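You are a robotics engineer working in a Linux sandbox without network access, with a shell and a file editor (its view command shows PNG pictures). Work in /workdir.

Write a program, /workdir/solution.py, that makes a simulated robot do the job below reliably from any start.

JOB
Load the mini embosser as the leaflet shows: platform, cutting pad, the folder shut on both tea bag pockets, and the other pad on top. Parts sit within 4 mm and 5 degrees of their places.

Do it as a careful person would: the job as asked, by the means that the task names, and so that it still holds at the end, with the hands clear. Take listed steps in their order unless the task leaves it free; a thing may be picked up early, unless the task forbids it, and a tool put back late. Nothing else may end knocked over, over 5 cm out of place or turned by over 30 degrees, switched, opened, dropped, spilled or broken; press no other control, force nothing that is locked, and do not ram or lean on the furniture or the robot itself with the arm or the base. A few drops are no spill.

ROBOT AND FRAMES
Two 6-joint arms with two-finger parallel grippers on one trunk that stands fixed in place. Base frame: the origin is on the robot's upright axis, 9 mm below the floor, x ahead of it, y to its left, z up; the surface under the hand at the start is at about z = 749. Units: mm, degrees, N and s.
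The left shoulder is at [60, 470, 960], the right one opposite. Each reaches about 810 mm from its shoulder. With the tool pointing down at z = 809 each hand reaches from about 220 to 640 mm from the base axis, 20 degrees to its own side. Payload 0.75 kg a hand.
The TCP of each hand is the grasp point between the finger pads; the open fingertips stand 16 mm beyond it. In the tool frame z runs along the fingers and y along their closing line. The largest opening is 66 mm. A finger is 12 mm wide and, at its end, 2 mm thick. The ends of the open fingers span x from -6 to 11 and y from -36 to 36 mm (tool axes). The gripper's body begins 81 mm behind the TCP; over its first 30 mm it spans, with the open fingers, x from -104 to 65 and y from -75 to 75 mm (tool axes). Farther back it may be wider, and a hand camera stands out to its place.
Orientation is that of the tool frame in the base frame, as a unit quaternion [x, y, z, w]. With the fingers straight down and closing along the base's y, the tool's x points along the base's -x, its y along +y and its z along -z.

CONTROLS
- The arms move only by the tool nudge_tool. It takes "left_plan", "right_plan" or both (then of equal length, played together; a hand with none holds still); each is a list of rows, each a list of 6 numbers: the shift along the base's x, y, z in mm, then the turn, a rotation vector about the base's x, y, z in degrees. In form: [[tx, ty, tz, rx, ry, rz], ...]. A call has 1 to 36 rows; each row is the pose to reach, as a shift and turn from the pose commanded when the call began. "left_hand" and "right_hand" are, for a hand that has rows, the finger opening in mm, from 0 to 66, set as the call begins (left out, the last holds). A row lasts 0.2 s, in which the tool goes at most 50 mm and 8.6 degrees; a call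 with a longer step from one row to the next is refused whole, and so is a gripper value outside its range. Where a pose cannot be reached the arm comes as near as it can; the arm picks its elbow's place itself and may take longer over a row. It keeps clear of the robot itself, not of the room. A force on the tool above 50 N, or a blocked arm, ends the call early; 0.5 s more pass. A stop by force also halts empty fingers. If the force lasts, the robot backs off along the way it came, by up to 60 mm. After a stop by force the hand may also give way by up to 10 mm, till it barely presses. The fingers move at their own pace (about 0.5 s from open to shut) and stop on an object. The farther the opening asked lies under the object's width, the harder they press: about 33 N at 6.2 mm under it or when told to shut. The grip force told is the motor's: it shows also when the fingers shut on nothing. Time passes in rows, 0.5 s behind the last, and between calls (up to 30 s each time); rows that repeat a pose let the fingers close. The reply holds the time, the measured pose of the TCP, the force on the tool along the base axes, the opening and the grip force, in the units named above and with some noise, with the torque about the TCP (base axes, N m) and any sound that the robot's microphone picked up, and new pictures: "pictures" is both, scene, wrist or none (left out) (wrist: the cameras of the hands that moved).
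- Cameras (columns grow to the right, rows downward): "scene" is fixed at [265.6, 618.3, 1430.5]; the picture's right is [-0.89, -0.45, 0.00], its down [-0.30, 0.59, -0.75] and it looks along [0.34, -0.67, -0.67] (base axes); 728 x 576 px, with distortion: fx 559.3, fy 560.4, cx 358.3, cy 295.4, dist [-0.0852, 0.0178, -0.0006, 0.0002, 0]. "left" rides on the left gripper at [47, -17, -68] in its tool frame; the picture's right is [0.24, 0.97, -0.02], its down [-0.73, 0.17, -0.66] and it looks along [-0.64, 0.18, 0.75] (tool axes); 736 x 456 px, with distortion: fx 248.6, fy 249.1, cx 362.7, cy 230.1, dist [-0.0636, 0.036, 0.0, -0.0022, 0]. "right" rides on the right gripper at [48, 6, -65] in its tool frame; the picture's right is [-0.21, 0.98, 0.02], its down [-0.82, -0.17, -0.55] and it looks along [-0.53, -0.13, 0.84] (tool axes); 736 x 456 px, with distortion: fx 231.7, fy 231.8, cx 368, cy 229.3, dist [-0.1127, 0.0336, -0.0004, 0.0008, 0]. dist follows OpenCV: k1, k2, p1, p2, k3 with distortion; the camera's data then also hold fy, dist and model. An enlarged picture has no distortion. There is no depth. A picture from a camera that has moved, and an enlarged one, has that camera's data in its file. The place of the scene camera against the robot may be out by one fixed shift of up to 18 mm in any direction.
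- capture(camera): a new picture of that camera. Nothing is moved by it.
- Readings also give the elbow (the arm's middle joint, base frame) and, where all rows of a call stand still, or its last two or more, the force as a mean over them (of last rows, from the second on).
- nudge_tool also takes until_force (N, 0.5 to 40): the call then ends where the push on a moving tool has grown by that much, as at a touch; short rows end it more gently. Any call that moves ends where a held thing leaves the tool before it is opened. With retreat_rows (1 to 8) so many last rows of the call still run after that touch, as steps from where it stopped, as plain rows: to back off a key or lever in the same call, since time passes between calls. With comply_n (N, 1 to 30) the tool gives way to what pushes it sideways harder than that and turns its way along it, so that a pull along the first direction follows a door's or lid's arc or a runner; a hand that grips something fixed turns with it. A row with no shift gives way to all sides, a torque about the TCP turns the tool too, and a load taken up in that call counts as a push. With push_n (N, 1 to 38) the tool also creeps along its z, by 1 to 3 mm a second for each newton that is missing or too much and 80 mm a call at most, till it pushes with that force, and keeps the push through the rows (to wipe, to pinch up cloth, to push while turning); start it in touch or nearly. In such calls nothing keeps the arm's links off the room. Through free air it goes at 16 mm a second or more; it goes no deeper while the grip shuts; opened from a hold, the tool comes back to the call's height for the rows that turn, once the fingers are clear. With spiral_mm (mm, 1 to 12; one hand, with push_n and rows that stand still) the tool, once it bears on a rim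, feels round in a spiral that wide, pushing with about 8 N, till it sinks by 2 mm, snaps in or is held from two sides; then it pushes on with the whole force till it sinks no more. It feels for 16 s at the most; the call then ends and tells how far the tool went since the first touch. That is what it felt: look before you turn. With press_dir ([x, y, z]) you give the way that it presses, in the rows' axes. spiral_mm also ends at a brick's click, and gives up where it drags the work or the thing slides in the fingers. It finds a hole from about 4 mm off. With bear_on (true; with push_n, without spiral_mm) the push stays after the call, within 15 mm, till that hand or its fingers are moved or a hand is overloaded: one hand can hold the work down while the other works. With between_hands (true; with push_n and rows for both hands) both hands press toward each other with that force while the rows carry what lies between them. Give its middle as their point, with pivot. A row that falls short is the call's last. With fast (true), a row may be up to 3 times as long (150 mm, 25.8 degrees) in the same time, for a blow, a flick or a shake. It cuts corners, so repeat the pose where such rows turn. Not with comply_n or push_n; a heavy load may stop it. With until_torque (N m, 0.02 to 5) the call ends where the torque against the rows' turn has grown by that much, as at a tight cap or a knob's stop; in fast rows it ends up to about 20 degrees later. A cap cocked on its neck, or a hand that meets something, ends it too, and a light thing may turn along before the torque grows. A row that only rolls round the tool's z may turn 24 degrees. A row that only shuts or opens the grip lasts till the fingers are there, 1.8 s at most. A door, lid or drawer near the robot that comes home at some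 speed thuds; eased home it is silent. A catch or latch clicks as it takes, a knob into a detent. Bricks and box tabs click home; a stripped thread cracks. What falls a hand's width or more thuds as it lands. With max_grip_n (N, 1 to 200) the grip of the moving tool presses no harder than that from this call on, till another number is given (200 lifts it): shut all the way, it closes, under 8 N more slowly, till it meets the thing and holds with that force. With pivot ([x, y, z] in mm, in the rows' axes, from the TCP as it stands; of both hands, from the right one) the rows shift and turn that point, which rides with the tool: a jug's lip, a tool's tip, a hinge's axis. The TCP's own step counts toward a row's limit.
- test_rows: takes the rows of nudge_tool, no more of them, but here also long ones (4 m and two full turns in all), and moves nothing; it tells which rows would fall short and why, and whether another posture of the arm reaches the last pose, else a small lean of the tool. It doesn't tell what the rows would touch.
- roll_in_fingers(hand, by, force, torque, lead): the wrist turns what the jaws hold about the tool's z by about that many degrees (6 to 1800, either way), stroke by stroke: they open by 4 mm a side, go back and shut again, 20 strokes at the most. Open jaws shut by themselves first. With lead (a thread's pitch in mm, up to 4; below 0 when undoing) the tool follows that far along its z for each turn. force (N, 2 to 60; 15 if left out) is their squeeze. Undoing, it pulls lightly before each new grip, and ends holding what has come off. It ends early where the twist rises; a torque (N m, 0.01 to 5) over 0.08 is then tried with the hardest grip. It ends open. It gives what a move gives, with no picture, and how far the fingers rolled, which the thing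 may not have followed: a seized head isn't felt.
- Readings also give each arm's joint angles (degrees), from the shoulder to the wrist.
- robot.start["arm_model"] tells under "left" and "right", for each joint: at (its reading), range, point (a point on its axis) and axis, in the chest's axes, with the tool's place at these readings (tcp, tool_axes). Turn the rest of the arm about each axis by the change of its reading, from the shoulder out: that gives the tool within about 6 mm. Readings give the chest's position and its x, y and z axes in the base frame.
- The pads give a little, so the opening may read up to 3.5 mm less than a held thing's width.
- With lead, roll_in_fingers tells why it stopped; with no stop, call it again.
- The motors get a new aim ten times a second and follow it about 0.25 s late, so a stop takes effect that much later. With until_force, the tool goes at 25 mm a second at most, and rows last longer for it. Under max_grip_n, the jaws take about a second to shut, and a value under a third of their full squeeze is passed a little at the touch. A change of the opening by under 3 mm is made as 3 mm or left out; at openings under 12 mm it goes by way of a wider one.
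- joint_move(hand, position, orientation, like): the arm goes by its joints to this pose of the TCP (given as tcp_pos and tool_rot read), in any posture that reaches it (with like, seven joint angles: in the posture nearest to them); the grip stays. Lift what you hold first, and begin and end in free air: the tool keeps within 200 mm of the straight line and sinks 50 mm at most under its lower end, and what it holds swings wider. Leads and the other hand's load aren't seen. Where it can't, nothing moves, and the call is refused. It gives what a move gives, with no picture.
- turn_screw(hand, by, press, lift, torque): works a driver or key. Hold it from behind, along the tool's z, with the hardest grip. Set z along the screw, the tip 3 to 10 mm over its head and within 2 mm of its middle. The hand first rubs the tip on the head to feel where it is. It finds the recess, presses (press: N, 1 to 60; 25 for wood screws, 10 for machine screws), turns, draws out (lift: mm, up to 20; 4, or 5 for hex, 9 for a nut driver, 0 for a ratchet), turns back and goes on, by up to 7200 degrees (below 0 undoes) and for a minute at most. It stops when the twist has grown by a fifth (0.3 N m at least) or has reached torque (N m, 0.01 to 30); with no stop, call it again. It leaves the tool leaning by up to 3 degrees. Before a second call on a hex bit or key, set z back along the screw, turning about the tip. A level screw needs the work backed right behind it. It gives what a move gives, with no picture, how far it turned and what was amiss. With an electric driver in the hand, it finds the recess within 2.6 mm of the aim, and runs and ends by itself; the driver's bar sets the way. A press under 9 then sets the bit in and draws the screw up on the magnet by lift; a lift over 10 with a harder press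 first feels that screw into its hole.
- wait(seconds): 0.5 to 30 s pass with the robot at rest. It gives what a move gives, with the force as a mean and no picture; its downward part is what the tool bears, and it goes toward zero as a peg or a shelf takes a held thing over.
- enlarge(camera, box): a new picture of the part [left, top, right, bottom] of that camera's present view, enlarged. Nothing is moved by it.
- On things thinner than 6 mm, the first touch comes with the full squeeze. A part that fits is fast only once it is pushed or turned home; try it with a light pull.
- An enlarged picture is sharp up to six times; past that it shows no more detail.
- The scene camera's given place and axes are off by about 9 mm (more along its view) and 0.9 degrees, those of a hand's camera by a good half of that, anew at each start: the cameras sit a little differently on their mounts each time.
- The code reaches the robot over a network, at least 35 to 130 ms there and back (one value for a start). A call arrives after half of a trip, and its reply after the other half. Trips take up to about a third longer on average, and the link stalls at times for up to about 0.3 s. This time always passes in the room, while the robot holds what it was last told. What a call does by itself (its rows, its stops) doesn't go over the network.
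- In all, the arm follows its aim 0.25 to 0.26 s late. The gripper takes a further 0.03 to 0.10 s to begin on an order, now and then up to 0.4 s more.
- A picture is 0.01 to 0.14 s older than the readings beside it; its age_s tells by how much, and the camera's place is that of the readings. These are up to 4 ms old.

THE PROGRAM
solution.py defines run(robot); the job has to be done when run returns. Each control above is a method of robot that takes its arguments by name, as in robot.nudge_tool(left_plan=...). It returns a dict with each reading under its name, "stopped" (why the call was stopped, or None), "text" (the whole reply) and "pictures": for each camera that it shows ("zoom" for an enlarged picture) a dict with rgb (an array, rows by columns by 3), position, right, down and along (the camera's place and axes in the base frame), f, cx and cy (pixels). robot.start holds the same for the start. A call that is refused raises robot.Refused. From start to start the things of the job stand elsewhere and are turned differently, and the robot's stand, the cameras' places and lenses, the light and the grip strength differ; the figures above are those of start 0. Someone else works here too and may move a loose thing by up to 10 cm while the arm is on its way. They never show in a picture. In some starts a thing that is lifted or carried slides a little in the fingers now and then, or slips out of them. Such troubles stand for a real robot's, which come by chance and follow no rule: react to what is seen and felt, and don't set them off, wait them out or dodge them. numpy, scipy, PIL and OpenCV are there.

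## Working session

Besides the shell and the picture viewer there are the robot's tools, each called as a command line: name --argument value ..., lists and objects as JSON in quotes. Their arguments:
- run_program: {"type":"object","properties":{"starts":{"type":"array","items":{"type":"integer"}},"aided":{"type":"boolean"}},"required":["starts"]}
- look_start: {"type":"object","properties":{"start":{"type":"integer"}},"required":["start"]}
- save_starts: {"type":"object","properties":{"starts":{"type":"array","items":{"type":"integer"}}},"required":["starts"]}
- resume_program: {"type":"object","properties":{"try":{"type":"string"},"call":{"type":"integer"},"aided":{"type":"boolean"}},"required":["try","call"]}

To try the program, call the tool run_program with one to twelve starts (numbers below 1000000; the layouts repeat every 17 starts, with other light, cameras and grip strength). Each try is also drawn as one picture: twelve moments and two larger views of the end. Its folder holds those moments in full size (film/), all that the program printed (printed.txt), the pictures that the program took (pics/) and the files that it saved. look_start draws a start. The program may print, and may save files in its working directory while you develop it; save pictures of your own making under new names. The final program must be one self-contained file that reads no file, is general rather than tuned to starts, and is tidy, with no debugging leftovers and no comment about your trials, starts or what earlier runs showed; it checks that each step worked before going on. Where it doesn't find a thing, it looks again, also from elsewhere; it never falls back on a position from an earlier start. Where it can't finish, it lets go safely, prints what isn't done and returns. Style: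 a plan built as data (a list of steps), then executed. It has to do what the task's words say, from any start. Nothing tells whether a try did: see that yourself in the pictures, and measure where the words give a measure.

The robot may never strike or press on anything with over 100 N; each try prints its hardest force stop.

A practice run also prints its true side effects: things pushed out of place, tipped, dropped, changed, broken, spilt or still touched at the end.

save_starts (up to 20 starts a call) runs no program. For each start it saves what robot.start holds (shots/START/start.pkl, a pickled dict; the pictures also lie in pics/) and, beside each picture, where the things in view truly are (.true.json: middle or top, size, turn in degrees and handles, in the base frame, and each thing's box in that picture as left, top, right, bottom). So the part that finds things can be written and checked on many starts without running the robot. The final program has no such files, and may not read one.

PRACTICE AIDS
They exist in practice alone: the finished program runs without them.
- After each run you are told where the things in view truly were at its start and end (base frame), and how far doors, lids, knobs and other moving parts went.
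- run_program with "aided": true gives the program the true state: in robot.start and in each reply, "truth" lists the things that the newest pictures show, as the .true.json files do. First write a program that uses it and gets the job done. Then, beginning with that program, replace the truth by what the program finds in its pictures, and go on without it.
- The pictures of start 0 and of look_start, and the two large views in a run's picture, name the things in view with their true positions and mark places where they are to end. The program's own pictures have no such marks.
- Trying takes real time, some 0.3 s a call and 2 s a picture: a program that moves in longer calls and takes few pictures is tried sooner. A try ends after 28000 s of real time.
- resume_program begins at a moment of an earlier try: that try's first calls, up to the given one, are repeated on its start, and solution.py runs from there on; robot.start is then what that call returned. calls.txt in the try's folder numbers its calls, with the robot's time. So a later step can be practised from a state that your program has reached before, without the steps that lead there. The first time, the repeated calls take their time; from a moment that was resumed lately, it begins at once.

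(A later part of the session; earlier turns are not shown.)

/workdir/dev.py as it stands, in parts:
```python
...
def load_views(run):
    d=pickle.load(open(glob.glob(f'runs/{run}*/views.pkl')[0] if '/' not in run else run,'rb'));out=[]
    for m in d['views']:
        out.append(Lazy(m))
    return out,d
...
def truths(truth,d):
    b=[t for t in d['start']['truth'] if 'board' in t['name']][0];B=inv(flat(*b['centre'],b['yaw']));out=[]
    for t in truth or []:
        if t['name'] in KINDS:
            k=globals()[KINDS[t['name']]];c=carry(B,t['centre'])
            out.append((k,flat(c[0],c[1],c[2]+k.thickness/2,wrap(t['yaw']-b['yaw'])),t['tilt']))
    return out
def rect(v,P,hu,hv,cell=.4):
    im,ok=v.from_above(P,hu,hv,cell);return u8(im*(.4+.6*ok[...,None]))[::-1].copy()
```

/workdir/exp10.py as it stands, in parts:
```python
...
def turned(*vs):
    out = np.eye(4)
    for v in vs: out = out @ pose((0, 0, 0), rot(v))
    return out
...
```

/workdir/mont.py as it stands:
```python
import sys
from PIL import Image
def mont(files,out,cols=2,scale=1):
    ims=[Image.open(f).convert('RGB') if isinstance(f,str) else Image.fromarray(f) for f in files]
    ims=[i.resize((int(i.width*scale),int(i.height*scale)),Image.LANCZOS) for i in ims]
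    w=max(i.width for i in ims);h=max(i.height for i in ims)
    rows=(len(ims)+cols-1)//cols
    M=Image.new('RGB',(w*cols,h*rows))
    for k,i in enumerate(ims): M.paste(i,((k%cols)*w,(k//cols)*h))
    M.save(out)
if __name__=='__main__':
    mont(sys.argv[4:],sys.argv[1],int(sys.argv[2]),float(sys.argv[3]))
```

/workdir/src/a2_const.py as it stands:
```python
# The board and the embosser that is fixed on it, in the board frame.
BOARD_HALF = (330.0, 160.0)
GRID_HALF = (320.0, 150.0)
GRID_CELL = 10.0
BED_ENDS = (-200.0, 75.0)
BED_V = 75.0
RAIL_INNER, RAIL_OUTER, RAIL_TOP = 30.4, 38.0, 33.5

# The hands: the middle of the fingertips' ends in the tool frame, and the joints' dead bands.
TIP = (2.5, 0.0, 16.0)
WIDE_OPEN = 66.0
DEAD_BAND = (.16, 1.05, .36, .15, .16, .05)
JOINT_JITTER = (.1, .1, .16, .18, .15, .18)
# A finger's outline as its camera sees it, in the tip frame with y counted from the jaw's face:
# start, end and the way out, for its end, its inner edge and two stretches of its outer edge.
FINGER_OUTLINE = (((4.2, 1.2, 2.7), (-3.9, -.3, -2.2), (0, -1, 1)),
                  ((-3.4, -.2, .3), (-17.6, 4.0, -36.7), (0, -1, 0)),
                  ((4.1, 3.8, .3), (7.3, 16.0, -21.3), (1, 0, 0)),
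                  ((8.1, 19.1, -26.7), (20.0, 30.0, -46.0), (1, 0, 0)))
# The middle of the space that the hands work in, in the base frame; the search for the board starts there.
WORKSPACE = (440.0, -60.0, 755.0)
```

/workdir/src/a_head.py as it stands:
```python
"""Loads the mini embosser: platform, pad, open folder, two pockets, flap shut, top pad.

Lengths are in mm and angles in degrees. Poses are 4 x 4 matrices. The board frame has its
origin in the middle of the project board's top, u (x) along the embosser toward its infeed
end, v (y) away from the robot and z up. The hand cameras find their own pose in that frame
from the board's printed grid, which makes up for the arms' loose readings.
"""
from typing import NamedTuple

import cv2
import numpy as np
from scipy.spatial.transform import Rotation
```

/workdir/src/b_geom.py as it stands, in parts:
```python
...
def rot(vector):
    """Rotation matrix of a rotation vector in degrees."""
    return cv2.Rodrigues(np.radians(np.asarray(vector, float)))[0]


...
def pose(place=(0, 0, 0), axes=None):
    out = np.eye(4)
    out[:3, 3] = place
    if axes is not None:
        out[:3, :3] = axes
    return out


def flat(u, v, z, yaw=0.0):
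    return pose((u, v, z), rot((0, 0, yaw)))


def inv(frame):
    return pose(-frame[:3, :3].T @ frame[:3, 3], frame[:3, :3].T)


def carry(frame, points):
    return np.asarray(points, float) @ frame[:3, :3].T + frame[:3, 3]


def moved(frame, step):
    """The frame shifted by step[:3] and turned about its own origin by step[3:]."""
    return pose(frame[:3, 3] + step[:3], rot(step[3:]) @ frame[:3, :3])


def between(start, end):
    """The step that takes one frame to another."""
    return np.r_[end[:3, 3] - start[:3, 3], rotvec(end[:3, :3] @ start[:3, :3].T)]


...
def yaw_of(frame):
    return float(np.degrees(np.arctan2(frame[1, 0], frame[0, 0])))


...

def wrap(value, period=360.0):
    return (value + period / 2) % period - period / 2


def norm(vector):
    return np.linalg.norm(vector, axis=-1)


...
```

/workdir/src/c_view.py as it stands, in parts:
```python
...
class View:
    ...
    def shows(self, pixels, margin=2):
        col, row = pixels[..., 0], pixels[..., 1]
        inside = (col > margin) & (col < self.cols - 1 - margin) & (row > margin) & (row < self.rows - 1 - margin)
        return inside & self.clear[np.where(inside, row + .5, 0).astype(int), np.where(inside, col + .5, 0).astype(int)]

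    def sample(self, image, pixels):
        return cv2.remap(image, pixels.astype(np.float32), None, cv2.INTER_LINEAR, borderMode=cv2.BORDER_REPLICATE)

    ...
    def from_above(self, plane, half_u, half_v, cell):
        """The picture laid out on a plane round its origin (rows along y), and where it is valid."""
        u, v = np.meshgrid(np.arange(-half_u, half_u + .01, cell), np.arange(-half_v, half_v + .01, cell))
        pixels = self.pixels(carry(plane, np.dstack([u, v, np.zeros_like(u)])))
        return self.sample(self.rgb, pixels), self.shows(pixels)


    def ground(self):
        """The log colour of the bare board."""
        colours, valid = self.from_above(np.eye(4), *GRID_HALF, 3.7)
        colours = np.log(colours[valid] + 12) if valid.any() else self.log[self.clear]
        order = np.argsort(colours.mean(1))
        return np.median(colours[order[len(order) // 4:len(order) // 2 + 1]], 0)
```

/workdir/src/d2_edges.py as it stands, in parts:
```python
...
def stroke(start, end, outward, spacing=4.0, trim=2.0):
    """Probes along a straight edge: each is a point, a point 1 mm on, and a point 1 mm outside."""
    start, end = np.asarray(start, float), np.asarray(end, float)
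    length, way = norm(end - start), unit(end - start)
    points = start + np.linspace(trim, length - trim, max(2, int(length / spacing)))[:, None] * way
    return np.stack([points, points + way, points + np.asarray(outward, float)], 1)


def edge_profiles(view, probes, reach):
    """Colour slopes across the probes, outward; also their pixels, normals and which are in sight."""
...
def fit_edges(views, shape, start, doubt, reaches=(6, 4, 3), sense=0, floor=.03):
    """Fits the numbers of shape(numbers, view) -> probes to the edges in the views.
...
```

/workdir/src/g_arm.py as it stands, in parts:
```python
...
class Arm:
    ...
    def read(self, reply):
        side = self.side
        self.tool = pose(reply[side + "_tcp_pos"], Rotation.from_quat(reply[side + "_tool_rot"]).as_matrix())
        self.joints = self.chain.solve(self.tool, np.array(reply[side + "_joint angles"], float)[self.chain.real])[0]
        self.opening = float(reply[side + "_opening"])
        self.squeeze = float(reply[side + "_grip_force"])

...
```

View /workdir/my/a.png

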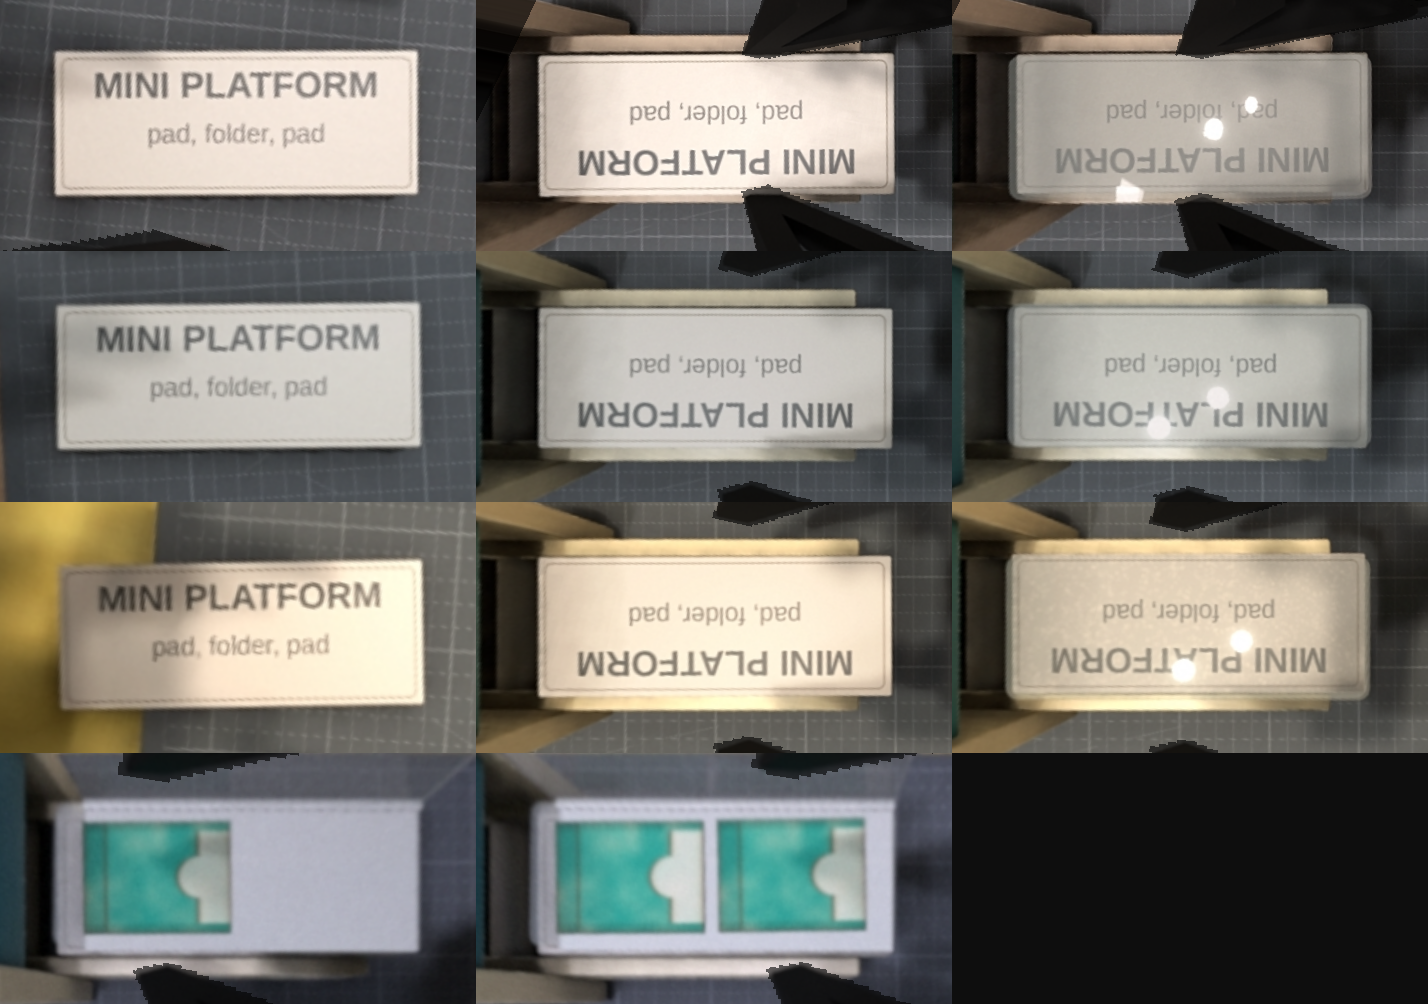

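```bash
cd /workdir && cp -r src my/src_exp && python3 - <<'E'
import re
p='src/a2_const.py';s=open(p).read()
s=s.replace('''RAIL_INNER, RAIL_OUTER, RAIL_TOP = 30.4, 38.0, 33.5
''','''RAIL_INNER, RAIL_OUTER, RAIL_TOP = 30.4, 38.0, 33.5
# The embosser's bed, housing and crank as boxes, each by its lowest and its highest corner.
EMBOSSER = (((-200, 37, 0), (75, 113, 33.5)), ((-115, 25, 0), (-55, 125, 98)), ((-130, -25, 50), (-72, 25, 80)))
''')
open(p,'w').write(s)
p='src/b_geom.py';s=open(p).read()
s=s.replace('''def inv(frame):''','''def turned(*vectors):
    """A pose that is turned by one rotation vector after the other, each in the axes left by the last."""
    axes = np.eye(3)
    for vector in vectors:
        axes = axes @ rot(vector)
    return pose(axes=axes)


def inv(frame):''').replace('''def wrap(''','''def levelled(frame, z=None):
    return flat(*frame[:2, 3], frame[2, 3] if z is None else z, yaw_of(frame))


def hidden(eye, points, boxes):
    """Which points lie behind one of the boxes, seen from the eye."""
    way = points - eye
    way = np.where(np.abs(way) < 1e-6, 1e-6, way)
    out = np.zeros(points.shape[:-1], bool)
    for low, high in boxes:
        first, second = (low - eye) / way, (high - eye) / way
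        enters, leaves = np.minimum(first, second).max(-1), np.maximum(first, second).min(-1)
        out |= (enters < np.minimum(leaves, 1)) & (leaves > 0)
    return out


def wrap(''')
open(p,'w').write(s)
p='src/c_view.py';s=open(p).read()
s=s.replace('''        u, v = np.meshgrid(np.arange(-half_u, half_u + .01, cell), np.arange(-half_v, half_v + .01, cell))
        pixels = self.pixels(carry(plane, np.dstack([u, v, np.zeros_like(u)])))
        return self.sample(self.rgb, pixels), self.shows(pixels)

''','''        points = carry(plane, lattice(half_u, half_v, cell))
        pixels = self.pixels(points)
        return self.sample(self.rgb, pixels), self.shows(pixels) & ~hidden(self.frame[:3, 3], points, EMBOSSER)
''')
open(p,'w').write(s)
p='src/b_geom.py';s=open(p).read()
s=s.replace('''def hidden(''','''def lattice(half_x, half_y, cell):
    """Points round the origin of a plane, in rows along y."""
    x, y = np.meshgrid(np.arange(-half_x, half_x + .01, cell), np.arange(-half_y, half_y + .01, cell))
    return np.dstack([x, y, np.zeros_like(x)])


def hidden(''')
open(p,'w').write(s)
E
cat > src/h_parts.py <<'E'

# ---------------------------------------------------------------- finding the parts

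class Kind(NamedTuple):
    """A flat part. Its pose is that of the middle of its top, with x along its length."""
    name: str
    length: float
    width: float
    thickness: float
    corner: float       # how much of each edge is lost to its corners
    shade: tuple        # the range of its brightness, as the log of a multiple of the board's
    opacity: float = 1.0
    green: bool = False


PLATFORM = Kind("platform", 146, 58, 13.5, 3, (.15, 3))
PAD = Kind("cutting pad", 146, 58, 3, 7, (0, .5), .45)
FOLDER = Kind("folder", 132, 56, 2, 2, (.45, 3), .9)
FLAP = Kind("flap", 132, 56, 2, 2, (0, 3), .4)
POCKET = Kind("pocket", 58, 44, 1, 2, (-1, 3), green=True)
HINGE = (0.0, 28.5, 1.0)


def flap_pose(folder, angle):
    """The flap's inner face when it stands open by that angle."""
    return folder @ pose(HINGE, rot((180 - angle, 0, 0))) @ pose((0, HINGE[1], -HINGE[2]))


def outline(kind, frame, eye, bow=0.0):
    """Probes round a part as seen from the eye: its far, near, right and left edge."""
    eye, probes = carry(inv(frame), eye), []
    half = np.array([kind.length, kind.width, 0]) / 2
    for out in np.array([(0, 1, 0), (0, -1, 0), (1, 0, 0), (-1, 0, 0)]):
        along = np.abs(out[[1, 0, 2]]) * half
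        edge = stroke(out * half - along, out * half + along, out, 3.5, kind.corner)
        if (eye - out * half) @ out > 0:
            edge[::1 if kind.thickness < 5 else 2, :, 2] -= kind.thickness
        edge[..., 2] += bow * np.cos(np.pi * edge[..., 1] / kind.width)
        probes.append(edge)
    return [carry(frame, edge) for edge in probes]


def fit_part(views, kind, frame, doubt, reaches=(7, 4, 3)):
    """A part's pose fitted to its edges, and how well its worst edge is borne out, from 0 to 1.

    The doubt is that of its shift and turn in its own axes, and of its bow.
    """
    def probes(step, view):
        return np.vstack(outline(kind, frame @ moved(np.eye(4), step[:6]), view.frame[:3, 3], step[6]))

    step, _, met, seen = fit_edges(views, probes, np.zeros(7), np.maximum(doubt, .01), reaches)
    ends = np.cumsum([len(edge) for edge in outline(kind, frame, frame[:3, 3])])[:-1]
    shares = [hits.sum() / tries.sum() for hits, tries in zip(np.split(met, ends), np.split(seen, ends))
              if tries.sum() > 5]
    return frame @ moved(np.eye(4), step[:6]), (min(shares) + np.mean(shares)) / 2 if len(shares) > 2 else 0.0


class Chart:
    """Several views laid together on a level plane: edge directions, and colours against the board's."""

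    CELL = 2.0

    def __init__(self, views, middle, half):
        self.corner = np.array([middle[0] - half[0], middle[1] - half[1], middle[2]])
        total = count = 0
        for view in views:
            fine, valid = view.from_above(pose(middle), *half, self.CELL / 2)
            plain = cv2.morphologyEx(np.log(fine + 12), cv2.MORPH_OPEN, np.ones((4, 4), np.uint8), anchor=(1, 1))
            plain = cv2.GaussianBlur(np.roll(plain, (1, 1), (0, 1)), (0, 0), 1.3)[::2, ::2]
            valid = cv2.erode(valid.astype(np.uint8), np.ones((9, 9), np.uint8))[::2, ::2, None]
            down, right = np.gradient(plain, axis=(0, 1))
            twice = ((right + 1j * down) ** 2).mean(2)
            twice /= np.abs(twice) + .022 ** 2
            total = total + np.dstack([twice.real, twice.imag, plain - view.ground()]) * valid
            count = count + valid.astype(np.float32)
        mean = (total / np.maximum(count, 1)).astype(np.float32)
        self.edges, self.colour, self.valid = mean[..., :2], mean[..., 2:], count[..., 0] > 0

    def matches(self, kind):
        """Where the colour is the part's."""
        shade = self.colour.mean(2)
        green = self.colour[..., 1] - self.colour[..., 0] > .25
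        return (shade > kind.shade[0]) & (shade < kind.shade[1]) & (green == kind.green)

    def candidates(self, kind, count):
        """The likeliest level poses of a part."""
        size = int(np.hypot(kind.length, kind.width) / 2 / self.CELL) + 2
        grid = lattice(size * self.CELL, size * self.CELL, self.CELL)[..., :2]
        colour = np.where(self.valid, self.matches(kind), .5).astype(np.float32)
        yaws, scores = np.arange(-90, 90, 3), []
        for yaw in yaws:
            x, y = np.moveaxis(np.abs(grid @ rot((0, 0, yaw))[:2, :2]) - (kind.length / 2, kind.width / 2), 2, 0)
            facing = self.edges @ rot((0, 0, 2 * yaw))[:2, 0].astype(np.float32)
            terms = [(np.where(self.valid, np.maximum(sign * facing, 0) ** 2, .2).astype(np.float32),
                      np.exp(-.5 * (across / 1.3) ** 2) * (along < -kind.corner))
                     for sign, across, along in ((1, x, y), (-1, y, x))] + [(colour, (x < -2) & (y < -2))]
            scores.append(np.prod([cv2.filter2D(image, -1, (mask / mask.sum()).astype(np.float32))
                                   for image, mask in terms], 0))
        best, turn = np.max(scores, 0) * self.valid, np.argmax(scores, 0)
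        for _ in range(count):
            row, col = np.unravel_index(best.argmax(), best.shape)
            yield flat(*(self.corner + np.array([col, row, 0]) * self.CELL), yaws[turn[row, col]])
            cv2.circle(best, (int(col), int(row)), int(.3 * kind.width / self.CELL), 0, -1)


def surface(views, frame, half_x, half_y):
    """A patch's brightness against the board's, its greenness, and how much print it bears."""
    found = []
    for view in views:
        colours, valid = view.from_above(frame, half_x, half_y, .8)
        if valid.mean() > .6:
            colours = np.log(colours + 12) - view.ground()
            grey = cv2.blur(colours.mean(2), (2, 2))
            ink = cv2.morphologyEx(grey, cv2.MORPH_BLACKHAT, np.ones((1, 9), np.uint8))
            found.append((np.median(grey[valid]), np.median((colours[..., 1] - colours[..., 0])[valid]),
                          np.percentile(ink[valid], 70)))
    return np.median(found, 0) if found else np.full(3, np.nan)


def identify(views, kind, frame):
    """The pose turned the right way round if what lies there looks like that part, or None.

    The platform's title and the folder's flap are on the +y side, a pocket's notch is at its +x end.
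    """
    shade, green, _ = surface(views, frame, kind.length / 2 - 4, kind.width / 2 - 4)
    if not kind.shade[0] < shade < kind.shade[1] or (green > .25) != kind.green:
        return None
    ways = sorted((frame, frame @ flat(0, 0, 0, 180)), key=lambda way: abs(yaw_of(way)))
    if kind is POCKET:
        signs = [-surface(views, way @ pose((22, 0, 0)), 4, 14)[1] for way in ways]
        return ways[np.argmax(signs)] if np.ptp(signs) > .15 else None
    titles = [surface(views, way @ pose((0, 15.5, 0)), 54, 4)[2] for way in ways]
    if (np.ptp(titles) > .07) != (kind is PLATFORM):
        return None
    if kind is FOLDER:
        flaps = [fit_part(views, FLAP, flap_pose(way, 180), (.1, .1, .2, .2, 0, 0, 0), (3, 2))[1] for way in ways]
        return ways[np.argmax(flaps)] if np.ptp(flaps) > .15 else None
    return ways[np.argmax(titles)] if kind is PLATFORM else ways[0]


def confirm(views, kind, guess):
    """The pose of a part that lies about there, level or tipped, with its edges' score; or None."""
    frame, score = fit_part(views, kind, guess, (4, 4, 5, 0, 0, 4, 0), (9, 5, 3))
    if score < .75:
        for tip in ((0, 0, 0), (22, 0, 0), (-22, 0, 0), (0, 14, 0), (0, -14, 0)):
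            other, better = fit_part(views, kind, guess @ pose((0, 0, norm(tip) / 2), rot(tip)),
                                     (8, 8, 8, 8, 8, 5, 0), (14, 9, 5, 3))
            if better > score + .12:
                frame, score = other, better - .1
    frame = identify(views, kind, frame) if score > .45 and frame[2, 3] > kind.thickness - 5 else None
    return None if frame is None else (frame, score)


def search(views, kind, middle, half, count=3):
    """The poses of all parts of a kind that show in a region, the surest first."""
    found = filter(None, (confirm(views, kind, guess) for guess in Chart(views, middle, half).candidates(kind, count)))
    frames = []
    for frame, _ in sorted(found, key=lambda pair: -pair[1]):
        if all(norm(frame[:2, 3] - other[:2, 3]) > .6 * kind.width for other in frames):
            frames.append(frame)
    return frames


def new_layer(before, after, kind, place):
    """The pose of a pale layer that was laid near its place between two views from one spot, or None."""
    half, cell = (kind.length / 2 + 30, kind.width / 2 + 24), .5
    (old, was_seen), (new, is_seen) = (view.from_above(place, *half, cell) for view in (before, after))
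    old, new = (cv2.GaussianBlur(image, (0, 0), 1.2) for image in (old, new))
    valid = cv2.erode((was_seen & is_seen).astype(np.uint8), np.ones((7, 7), np.uint8)).astype(bool)
    grid = lattice(*half, cell)[..., :2]

    def beyond(yaw):
        return (np.abs(grid @ rot((0, 0, yaw))[:2, :2]) - (kind.length / 2, kind.width / 2)).max(2)

    core = valid & (beyond(0) < -8)
    if core.sum() < 1000:
        return None
    old *= np.median(((new + 12) / (old + 12))[valid & (beyond(0) > 8)], 0)
    veiled = old * (1 - kind.opacity)
    veiled += np.median((new - veiled)[core], 0)
    bare, covered = (norm(np.log((new + 12) / np.maximum(model + 12, 1))) / np.sqrt(3) for model in (old, veiled))
    gain = ((bare - covered) / (bare + covered + .04) * valid).astype(np.float32)
    best = (0.0, None)
    for yaw in np.arange(-15, 15.1, .75):
        mask = np.clip(.5 - beyond(yaw) / cell, 0, 1).astype(np.float32)
        score = cv2.filter2D(gain, -1, mask / mask.sum(), borderType=cv2.BORDER_CONSTANT)
        if score.max() > best[0]:
            best = (score.max(), place @ flat(*grid.reshape(-1, 2)[score.argmax()], 0, yaw))
    return best[1] if best[0] > .12 else None

E
cat > t.py <<'E'
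from dev import *
for run in sys.argv[1:]:
    V,d=load_views(run);print(run)
    for side,kinds,mid,half in (('left',(FOLDER,),(-200,-50,13),(160,140)),('right',(PLATFORM,PAD,POCKET),(110,0,12),(270,200))):
        vs=[l() for l in V if l.side==side][1:7]
        if not vs: continue
        T=[t for v in vs[::-1] for t in truths(v.truth,d)]
        for k in kinds:
            t=time.time();F=search(vs,k,mid,half,4)
            for f in F:
                P=min([p for kk,p,_ in T if kk is k],key=lambda p:norm(p[:3,3]-f[:3,3]))
                print('  ',k.name,f[:3,3],between(P,f),round(fit_part(vs,k,f,np.zeros(7),(3,))[1],2),round(time.time()-t,1))
E
python3 t.py 029_start3 029_start6 029_start0 029_start12 017_start1 009_start13
```

```text
029_start3
   folder [-234.54 -168.64   15.22] [  -2.36  -56.63    1.22    1.95    7.01 -179.85] 0.82 2.5
   folder [-232.28 -111.16   16.03] [ -0.1    0.84   2.03   1.75   6.21 179.76] 0.76 2.6
   platform [217.98  92.86  12.96] [ 0.77 -0.9  -0.79 -0.   -0.    0.14] 0.99 1.7
   cutting pad [220.18   3.13  13.03] [-0.36 -1.34 -0.47  0.   -0.    0.  ] 0.96 1.8
   cutting pad [220.3  -99.79  13.52] [-0.84 -1.08  0.02  0.    0.   -0.3 ] 0.92 1.8
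   pocket [ -75.18 -109.84   10.21] [-1.31  0.44 -1.29  0.   -0.   -0.15] 0.95 2.1
   pocket [  40.22 -109.66   11.1 ] [-0.12 -0.4  -0.4   0.   -0.    0.37] 0.94 2.1
029_start6
   folder [-215.9  -111.69   17.27] [  20.75   -0.34    3.27    0.     -0.   -179.44] 0.56 2.5
   platform [227.65  89.07  13.07] [-0.27 -0.24 -0.68 -0.   -0.    0.51] 1.0 1.8
   cutting pad [220.27   3.24  13.15] [ 0.38  0.24 -0.35  0.   -0.    0.06] 0.94 1.7
   cutting pad [220.34 -99.91  13.24] [ 0.73 -0.32 -0.26  0.   -0.   -0.37] 0.86 1.7
   pocket [  40.12 -109.76   10.87] [ 0.46 -0.31 -0.63  0.   -0.   -0.04] 0.95 2.0
   pocket [ -75.1  -109.76   10.46] [-0.13 -0.33 -1.04  0.   -0.   -0.21] 0.92 2.0
029_start0
   folder [-235.29 -115.95   14.71] [-0.17 -2.09  0.71 -0.    0.    0.76] 0.86 2.0
   folder [ -99.19 -185.51   11.62] [135.93 -71.64  -2.38 -12.56   0.53  -1.75] 0.71 2.0
   platform [287.16  99.79  13.17] [-1.4   2.8  -0.58 -0.    0.    0.94] 0.98 1.7
   cutting pad [220.28   3.29  13.11] [ 0.1   1.97  0.61  0.   -0.    0.01] 0.95 1.7
   cutting pad [220.25 -99.84  13.22] [ 0.67  1.89  0.72  0.   -0.    0.71] 0.88 1.7
   pocket [ -75.03 -109.9    10.5 ] [ 0.83 -0.48  0.    0.   -0.   -0.07] 0.95 2.1
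   pocket [  40.17 -109.74   10.83] [ 1.    0.7   0.33  0.   -0.    0.12] 0.94 2.1
029_start12
   folder [-235.18 -114.75   15.88] [ 0.73  0.13  1.88 -0.    0.   -0.02] 0.66 2.5
   platform [167.35  97.23  13.64] [ 0.28  0.42 -0.11  0.   -0.    0.07] 1.0 1.9
   cutting pad [220.31   3.26  13.13] [ 0.23  0.44 -0.37  0.   -0.    0.06] 0.92 1.7
   cutting pad [220.4  -99.89  13.36] [ 1.32  0.59 -0.14  0.   -0.   -0.29] 0.77 1.7
   pocket [ -74.76 -109.9    10.32] [ 1.1  -0.09 -1.18  0.    0.   -0.03] 0.94 2.1
   pocket [  40.39 -109.71   10.87] [ 0.82  0.16 -0.63  0.    0.    0.08] 0.93 2.1
017_start1
   folder [-237.27 -116.68   15.96] [-0.04 -0.1   1.96 -0.    0.    0.12] 0.78 2.3
   platform [249.9  106.61  13.9 ] [-0.93  1.34  0.15  0.   -0.   -0.06] 1.0 2.6
   cutting pad [220.12   3.33  13.22] [-0.05  0.8  -0.28  0.   -0.    0.11] 0.99 1.8
   cutting pad [220.09 -99.5   13.65] [ 0.52  1.14  0.15  0.   -0.   -0.16] 0.85 1.9
   pocket [ -74.69 -109.63   10.82] [ 0.71 -0.53 -0.68 -0.    0.   -0.18] 0.96 2.0
   pocket [  40.37 -109.69   10.63] [ 0.55  0.38 -0.87 -0.    0.    0.01] 0.94 2.0
009_start13
   platform [213.09  94.33  13.27] [-0.37  2.03 -0.48  0.   -0.    0.06] 0.97 2.1
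   cutting pad [220.3  -99.88  12.47] [ 0.68  1.77 -1.03  0.   -0.   -0.11] 0.92 2.1
   cutting pad [220.19   3.12  13.44] [-0.04  1.59 -0.06  0.   -0.    0.15] 0.82 2.1
   pocket [  40.13 -109.9     9.98] [ 0.32  0.16 -1.52 -0.    0.   -0.03] 0.93 2.0
   pocket [ -75.19 -110.09   10.8 ] [ 0.2  -0.99 -0.7   0.   -0.   -0.06] 0.87 2.0
```

```bash
cd /workdir && cp t.py t_search.py && cat > t.py <<'E'
from dev import *
ims=[]
for run,calls in (('029_start3',(3,5,8)),('029_start6',(3,8,57)),('029_start12',(3,5,8))):
    V,d=load_views(run)
    for c in calls:
        v=min(V,key=lambda l:abs(l.call-c-.4))()
        P=[p for k,p,t in truths(d['start']['truth'],d) if k is FOLDER][0]
        im=rect(v,P@pose((0,28.5,0)),90,75,.38)
        for x in(-66,66):
            for y in(-56.5,-.5,56.5): cv2.circle(im,(int((x+90)/.38),int((75-y)/.38)),2,(255,0,0),-1)
        print(run,c,carry(inv(P),v.frame[:3,3]))
        ims.append(im)
mont(ims,'my/a.png',3,1)
E
python3 t.py
```

```text
029_start3 3 [  3.88 -45.52 174.59]
029_start3 5 [ 47.42  17.78 163.5 ]
029_start3 8 [  8.19  -7.81 148.95]
029_start6 3 [ -5.71 -52.81 177.51]
029_start6 8 [  1.42 -14.4  150.04]
029_start6 57 [ -5.68 -28.79 169.51]
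029_start12 3 [  8.28  52.64 177.57]
029_start12 5 [-49.58 -17.68 167.42]
029_start12 8 [ -3.31  13.83 158.08]
```

View /workdir/my/a.png

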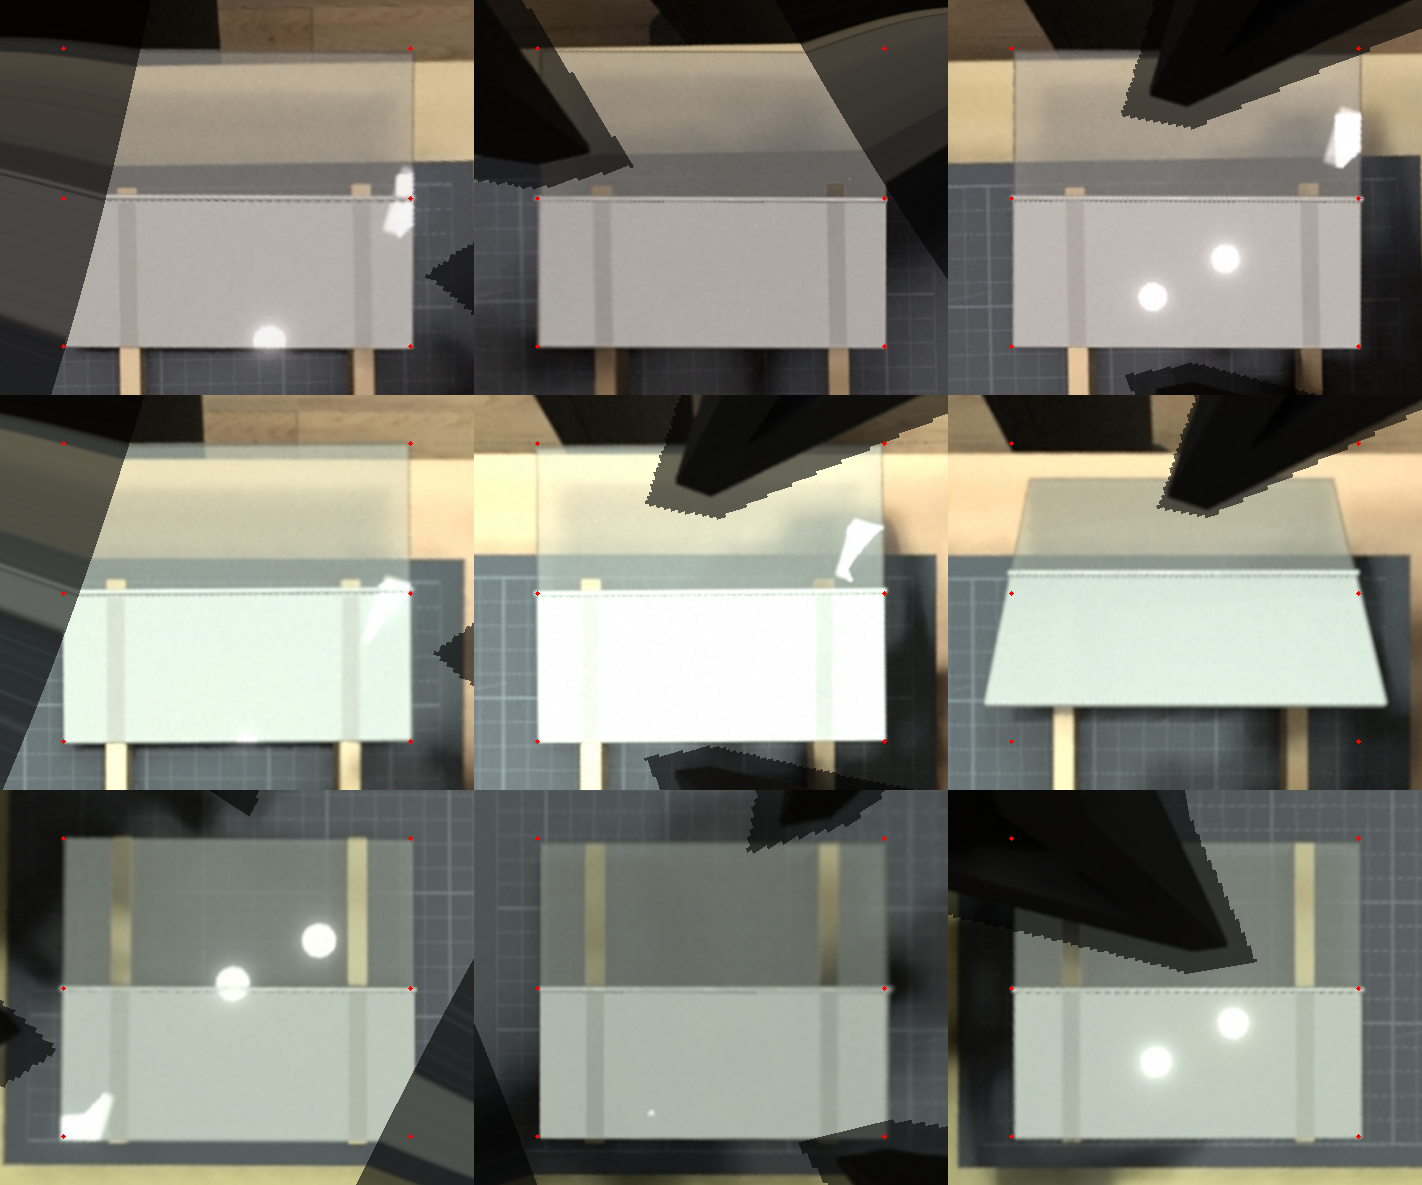

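```bash
cd /workdir && python3 - <<'E'
p='src/h_parts.py';s=open(p).read()
s=s.replace('''    opacity: float = 1.0
    green: bool = False
''','''    opacity: float = 1.0
    sense: int = 0      # 1 if it is always brighter than what lies round it
    green: bool = False
''').replace('''FOLDER = Kind("folder", 132, 56, 2, 2, (.45, 3), .9)''','''FOLDER = Kind("folder", 132, 57.4, 2, 2, (.45, 3), .9, sense=1)''').replace('HINGE = (0.0, 28.5, 1.0)','HINGE = (0.0, 27.8, 1.0)').replace('@ pose((0, HINGE[1], -HINGE[2]))','@ pose((0, 28.5, -1))')
s=s.replace('np.maximum(doubt, .01), reaches)','np.maximum(doubt, .01), reaches, kind.sense)')
s=s.replace('''        flaps = [fit_part(views, FLAP, flap_pose(way, 180), (.1, .1, .2, .2, 0, 0, 0), (3, 2))[1] for way in ways]
''','''        flaps = [flap_contrast(views, way, 180) for way in ways]
''')
s=s.replace('''def identify(''','''def flap_contrast(views, folder, angle):
    """How plainly the flap's free edges show where they would be at that angle, from 0 to 1."""
    steps = [0.0]
    for view in views:
        far, _, right, left = outline(FLAP, flap_pose(folder, angle), view.frame[:3, 3])
        slopes, _, _, seen = edge_profiles(view, np.vstack([far, right, left]), 3)
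        steps += list(np.minimum(norm(slopes.sum(1) / 4)[seen] / .25, 1))
    return float(np.mean(steps))


def identify(''')
open(p,'w').write(s)
p='dev.py';s=open(p).read()
s=s.replace("wrap(t['yaw']-b['yaw'])),t['tilt']))","wrap(t['yaw']-b['yaw']))@pose((0,.7*(k is FOLDER),0)),t['tilt']))")
open(p,'w').write(s)
E
cat > t.py <<'E'
from dev import *
for run in '029_start3 029_start6 029_start0 029_start12 017_start1 016_start3'.split():
    V,d=load_views(run);print(run)
    L=[l for l in V if l.side=='left']
    for vs in ([l() for l in L[1:7]],[L[6]()],[L[7]()]):
        T=[t for v in vs[::-1] for t in truths(v.truth,d)];k=FOLDER
        F=search(vs,k,(-200,-50,13),(160,140),4)
        if not F: print('   none')
        for f in F:
            P=[p for kk,p,_ in T if kk is k][0]
            print('  ',len(vs),f[:3,3],between(P,f),round(fit_part(vs,k,f,np.zeros(7),(3,))[1],2),round(flap_contrast(vs,f,180),2),round(flap_contrast(vs,f@flat(0,0,0,180),180),2))
E
python3 t.py
```

```text
029_start3
   6 [-232.8  -111.97   14.74] [-0.6   0.73  0.74 -0.    0.   -0.24] 0.98 0.83 0.41
   1 [-232.87 -111.99   14.49] [-0.68  0.72  0.49 -0.    0.   -0.24] 1.0 0.82 0.28
   1 [-355.85 -162.12   20.28] [-123.66  -49.41    6.28    6.97   -5.76  177.79] 0.58 0.37 0.0
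   1 [-232.97 -112.11   14.4 ] [-0.77  0.59  0.4  -0.    0.   -0.25] 1.0 0.84 0.39
029_start6
   6 [-236.58 -111.91   15.06] [ 0.08  0.14  1.06 -0.    0.    0.53] 0.99 0.68 0.31
   1 [-236.74 -111.81   15.  ] [-0.09  0.24  1.   -0.    0.    0.42] 0.98 0.71 0.13
   1 [-235.88 -121.67   25.92] [-0.16 -0.67 -0.08 23.13  0.43 -0.27] 1.0 0.78 0.41
029_start0
   6 [-235.28 -116.64   14.8 ] [-0.17 -2.08  0.8  -0.    0.    0.77] 0.99 0.95 0.48
   1 [-235.18 -116.74   14.65] [-0.07 -2.18  0.65 -0.    0.    0.77] 0.98 0.94 0.31
   1 [-277.81  -90.17   -0.77] [-42.7   24.4  -14.77  13.56  -1.53  87.6 ] 0.58 0.56 0.3
   1 [-235.62 -116.95   14.83] [-0.51 -2.39  0.83 -0.    0.    0.64] 0.98 0.93 0.32
029_start12Traceback (most recent call last):
  File "/workdir/t.py", line 5, in <module>
    for vs in ([l() for l in L[1:7]],[L[6]()],[L[7]()]):
                                               ~^^^
IndexError: list index out of range
```

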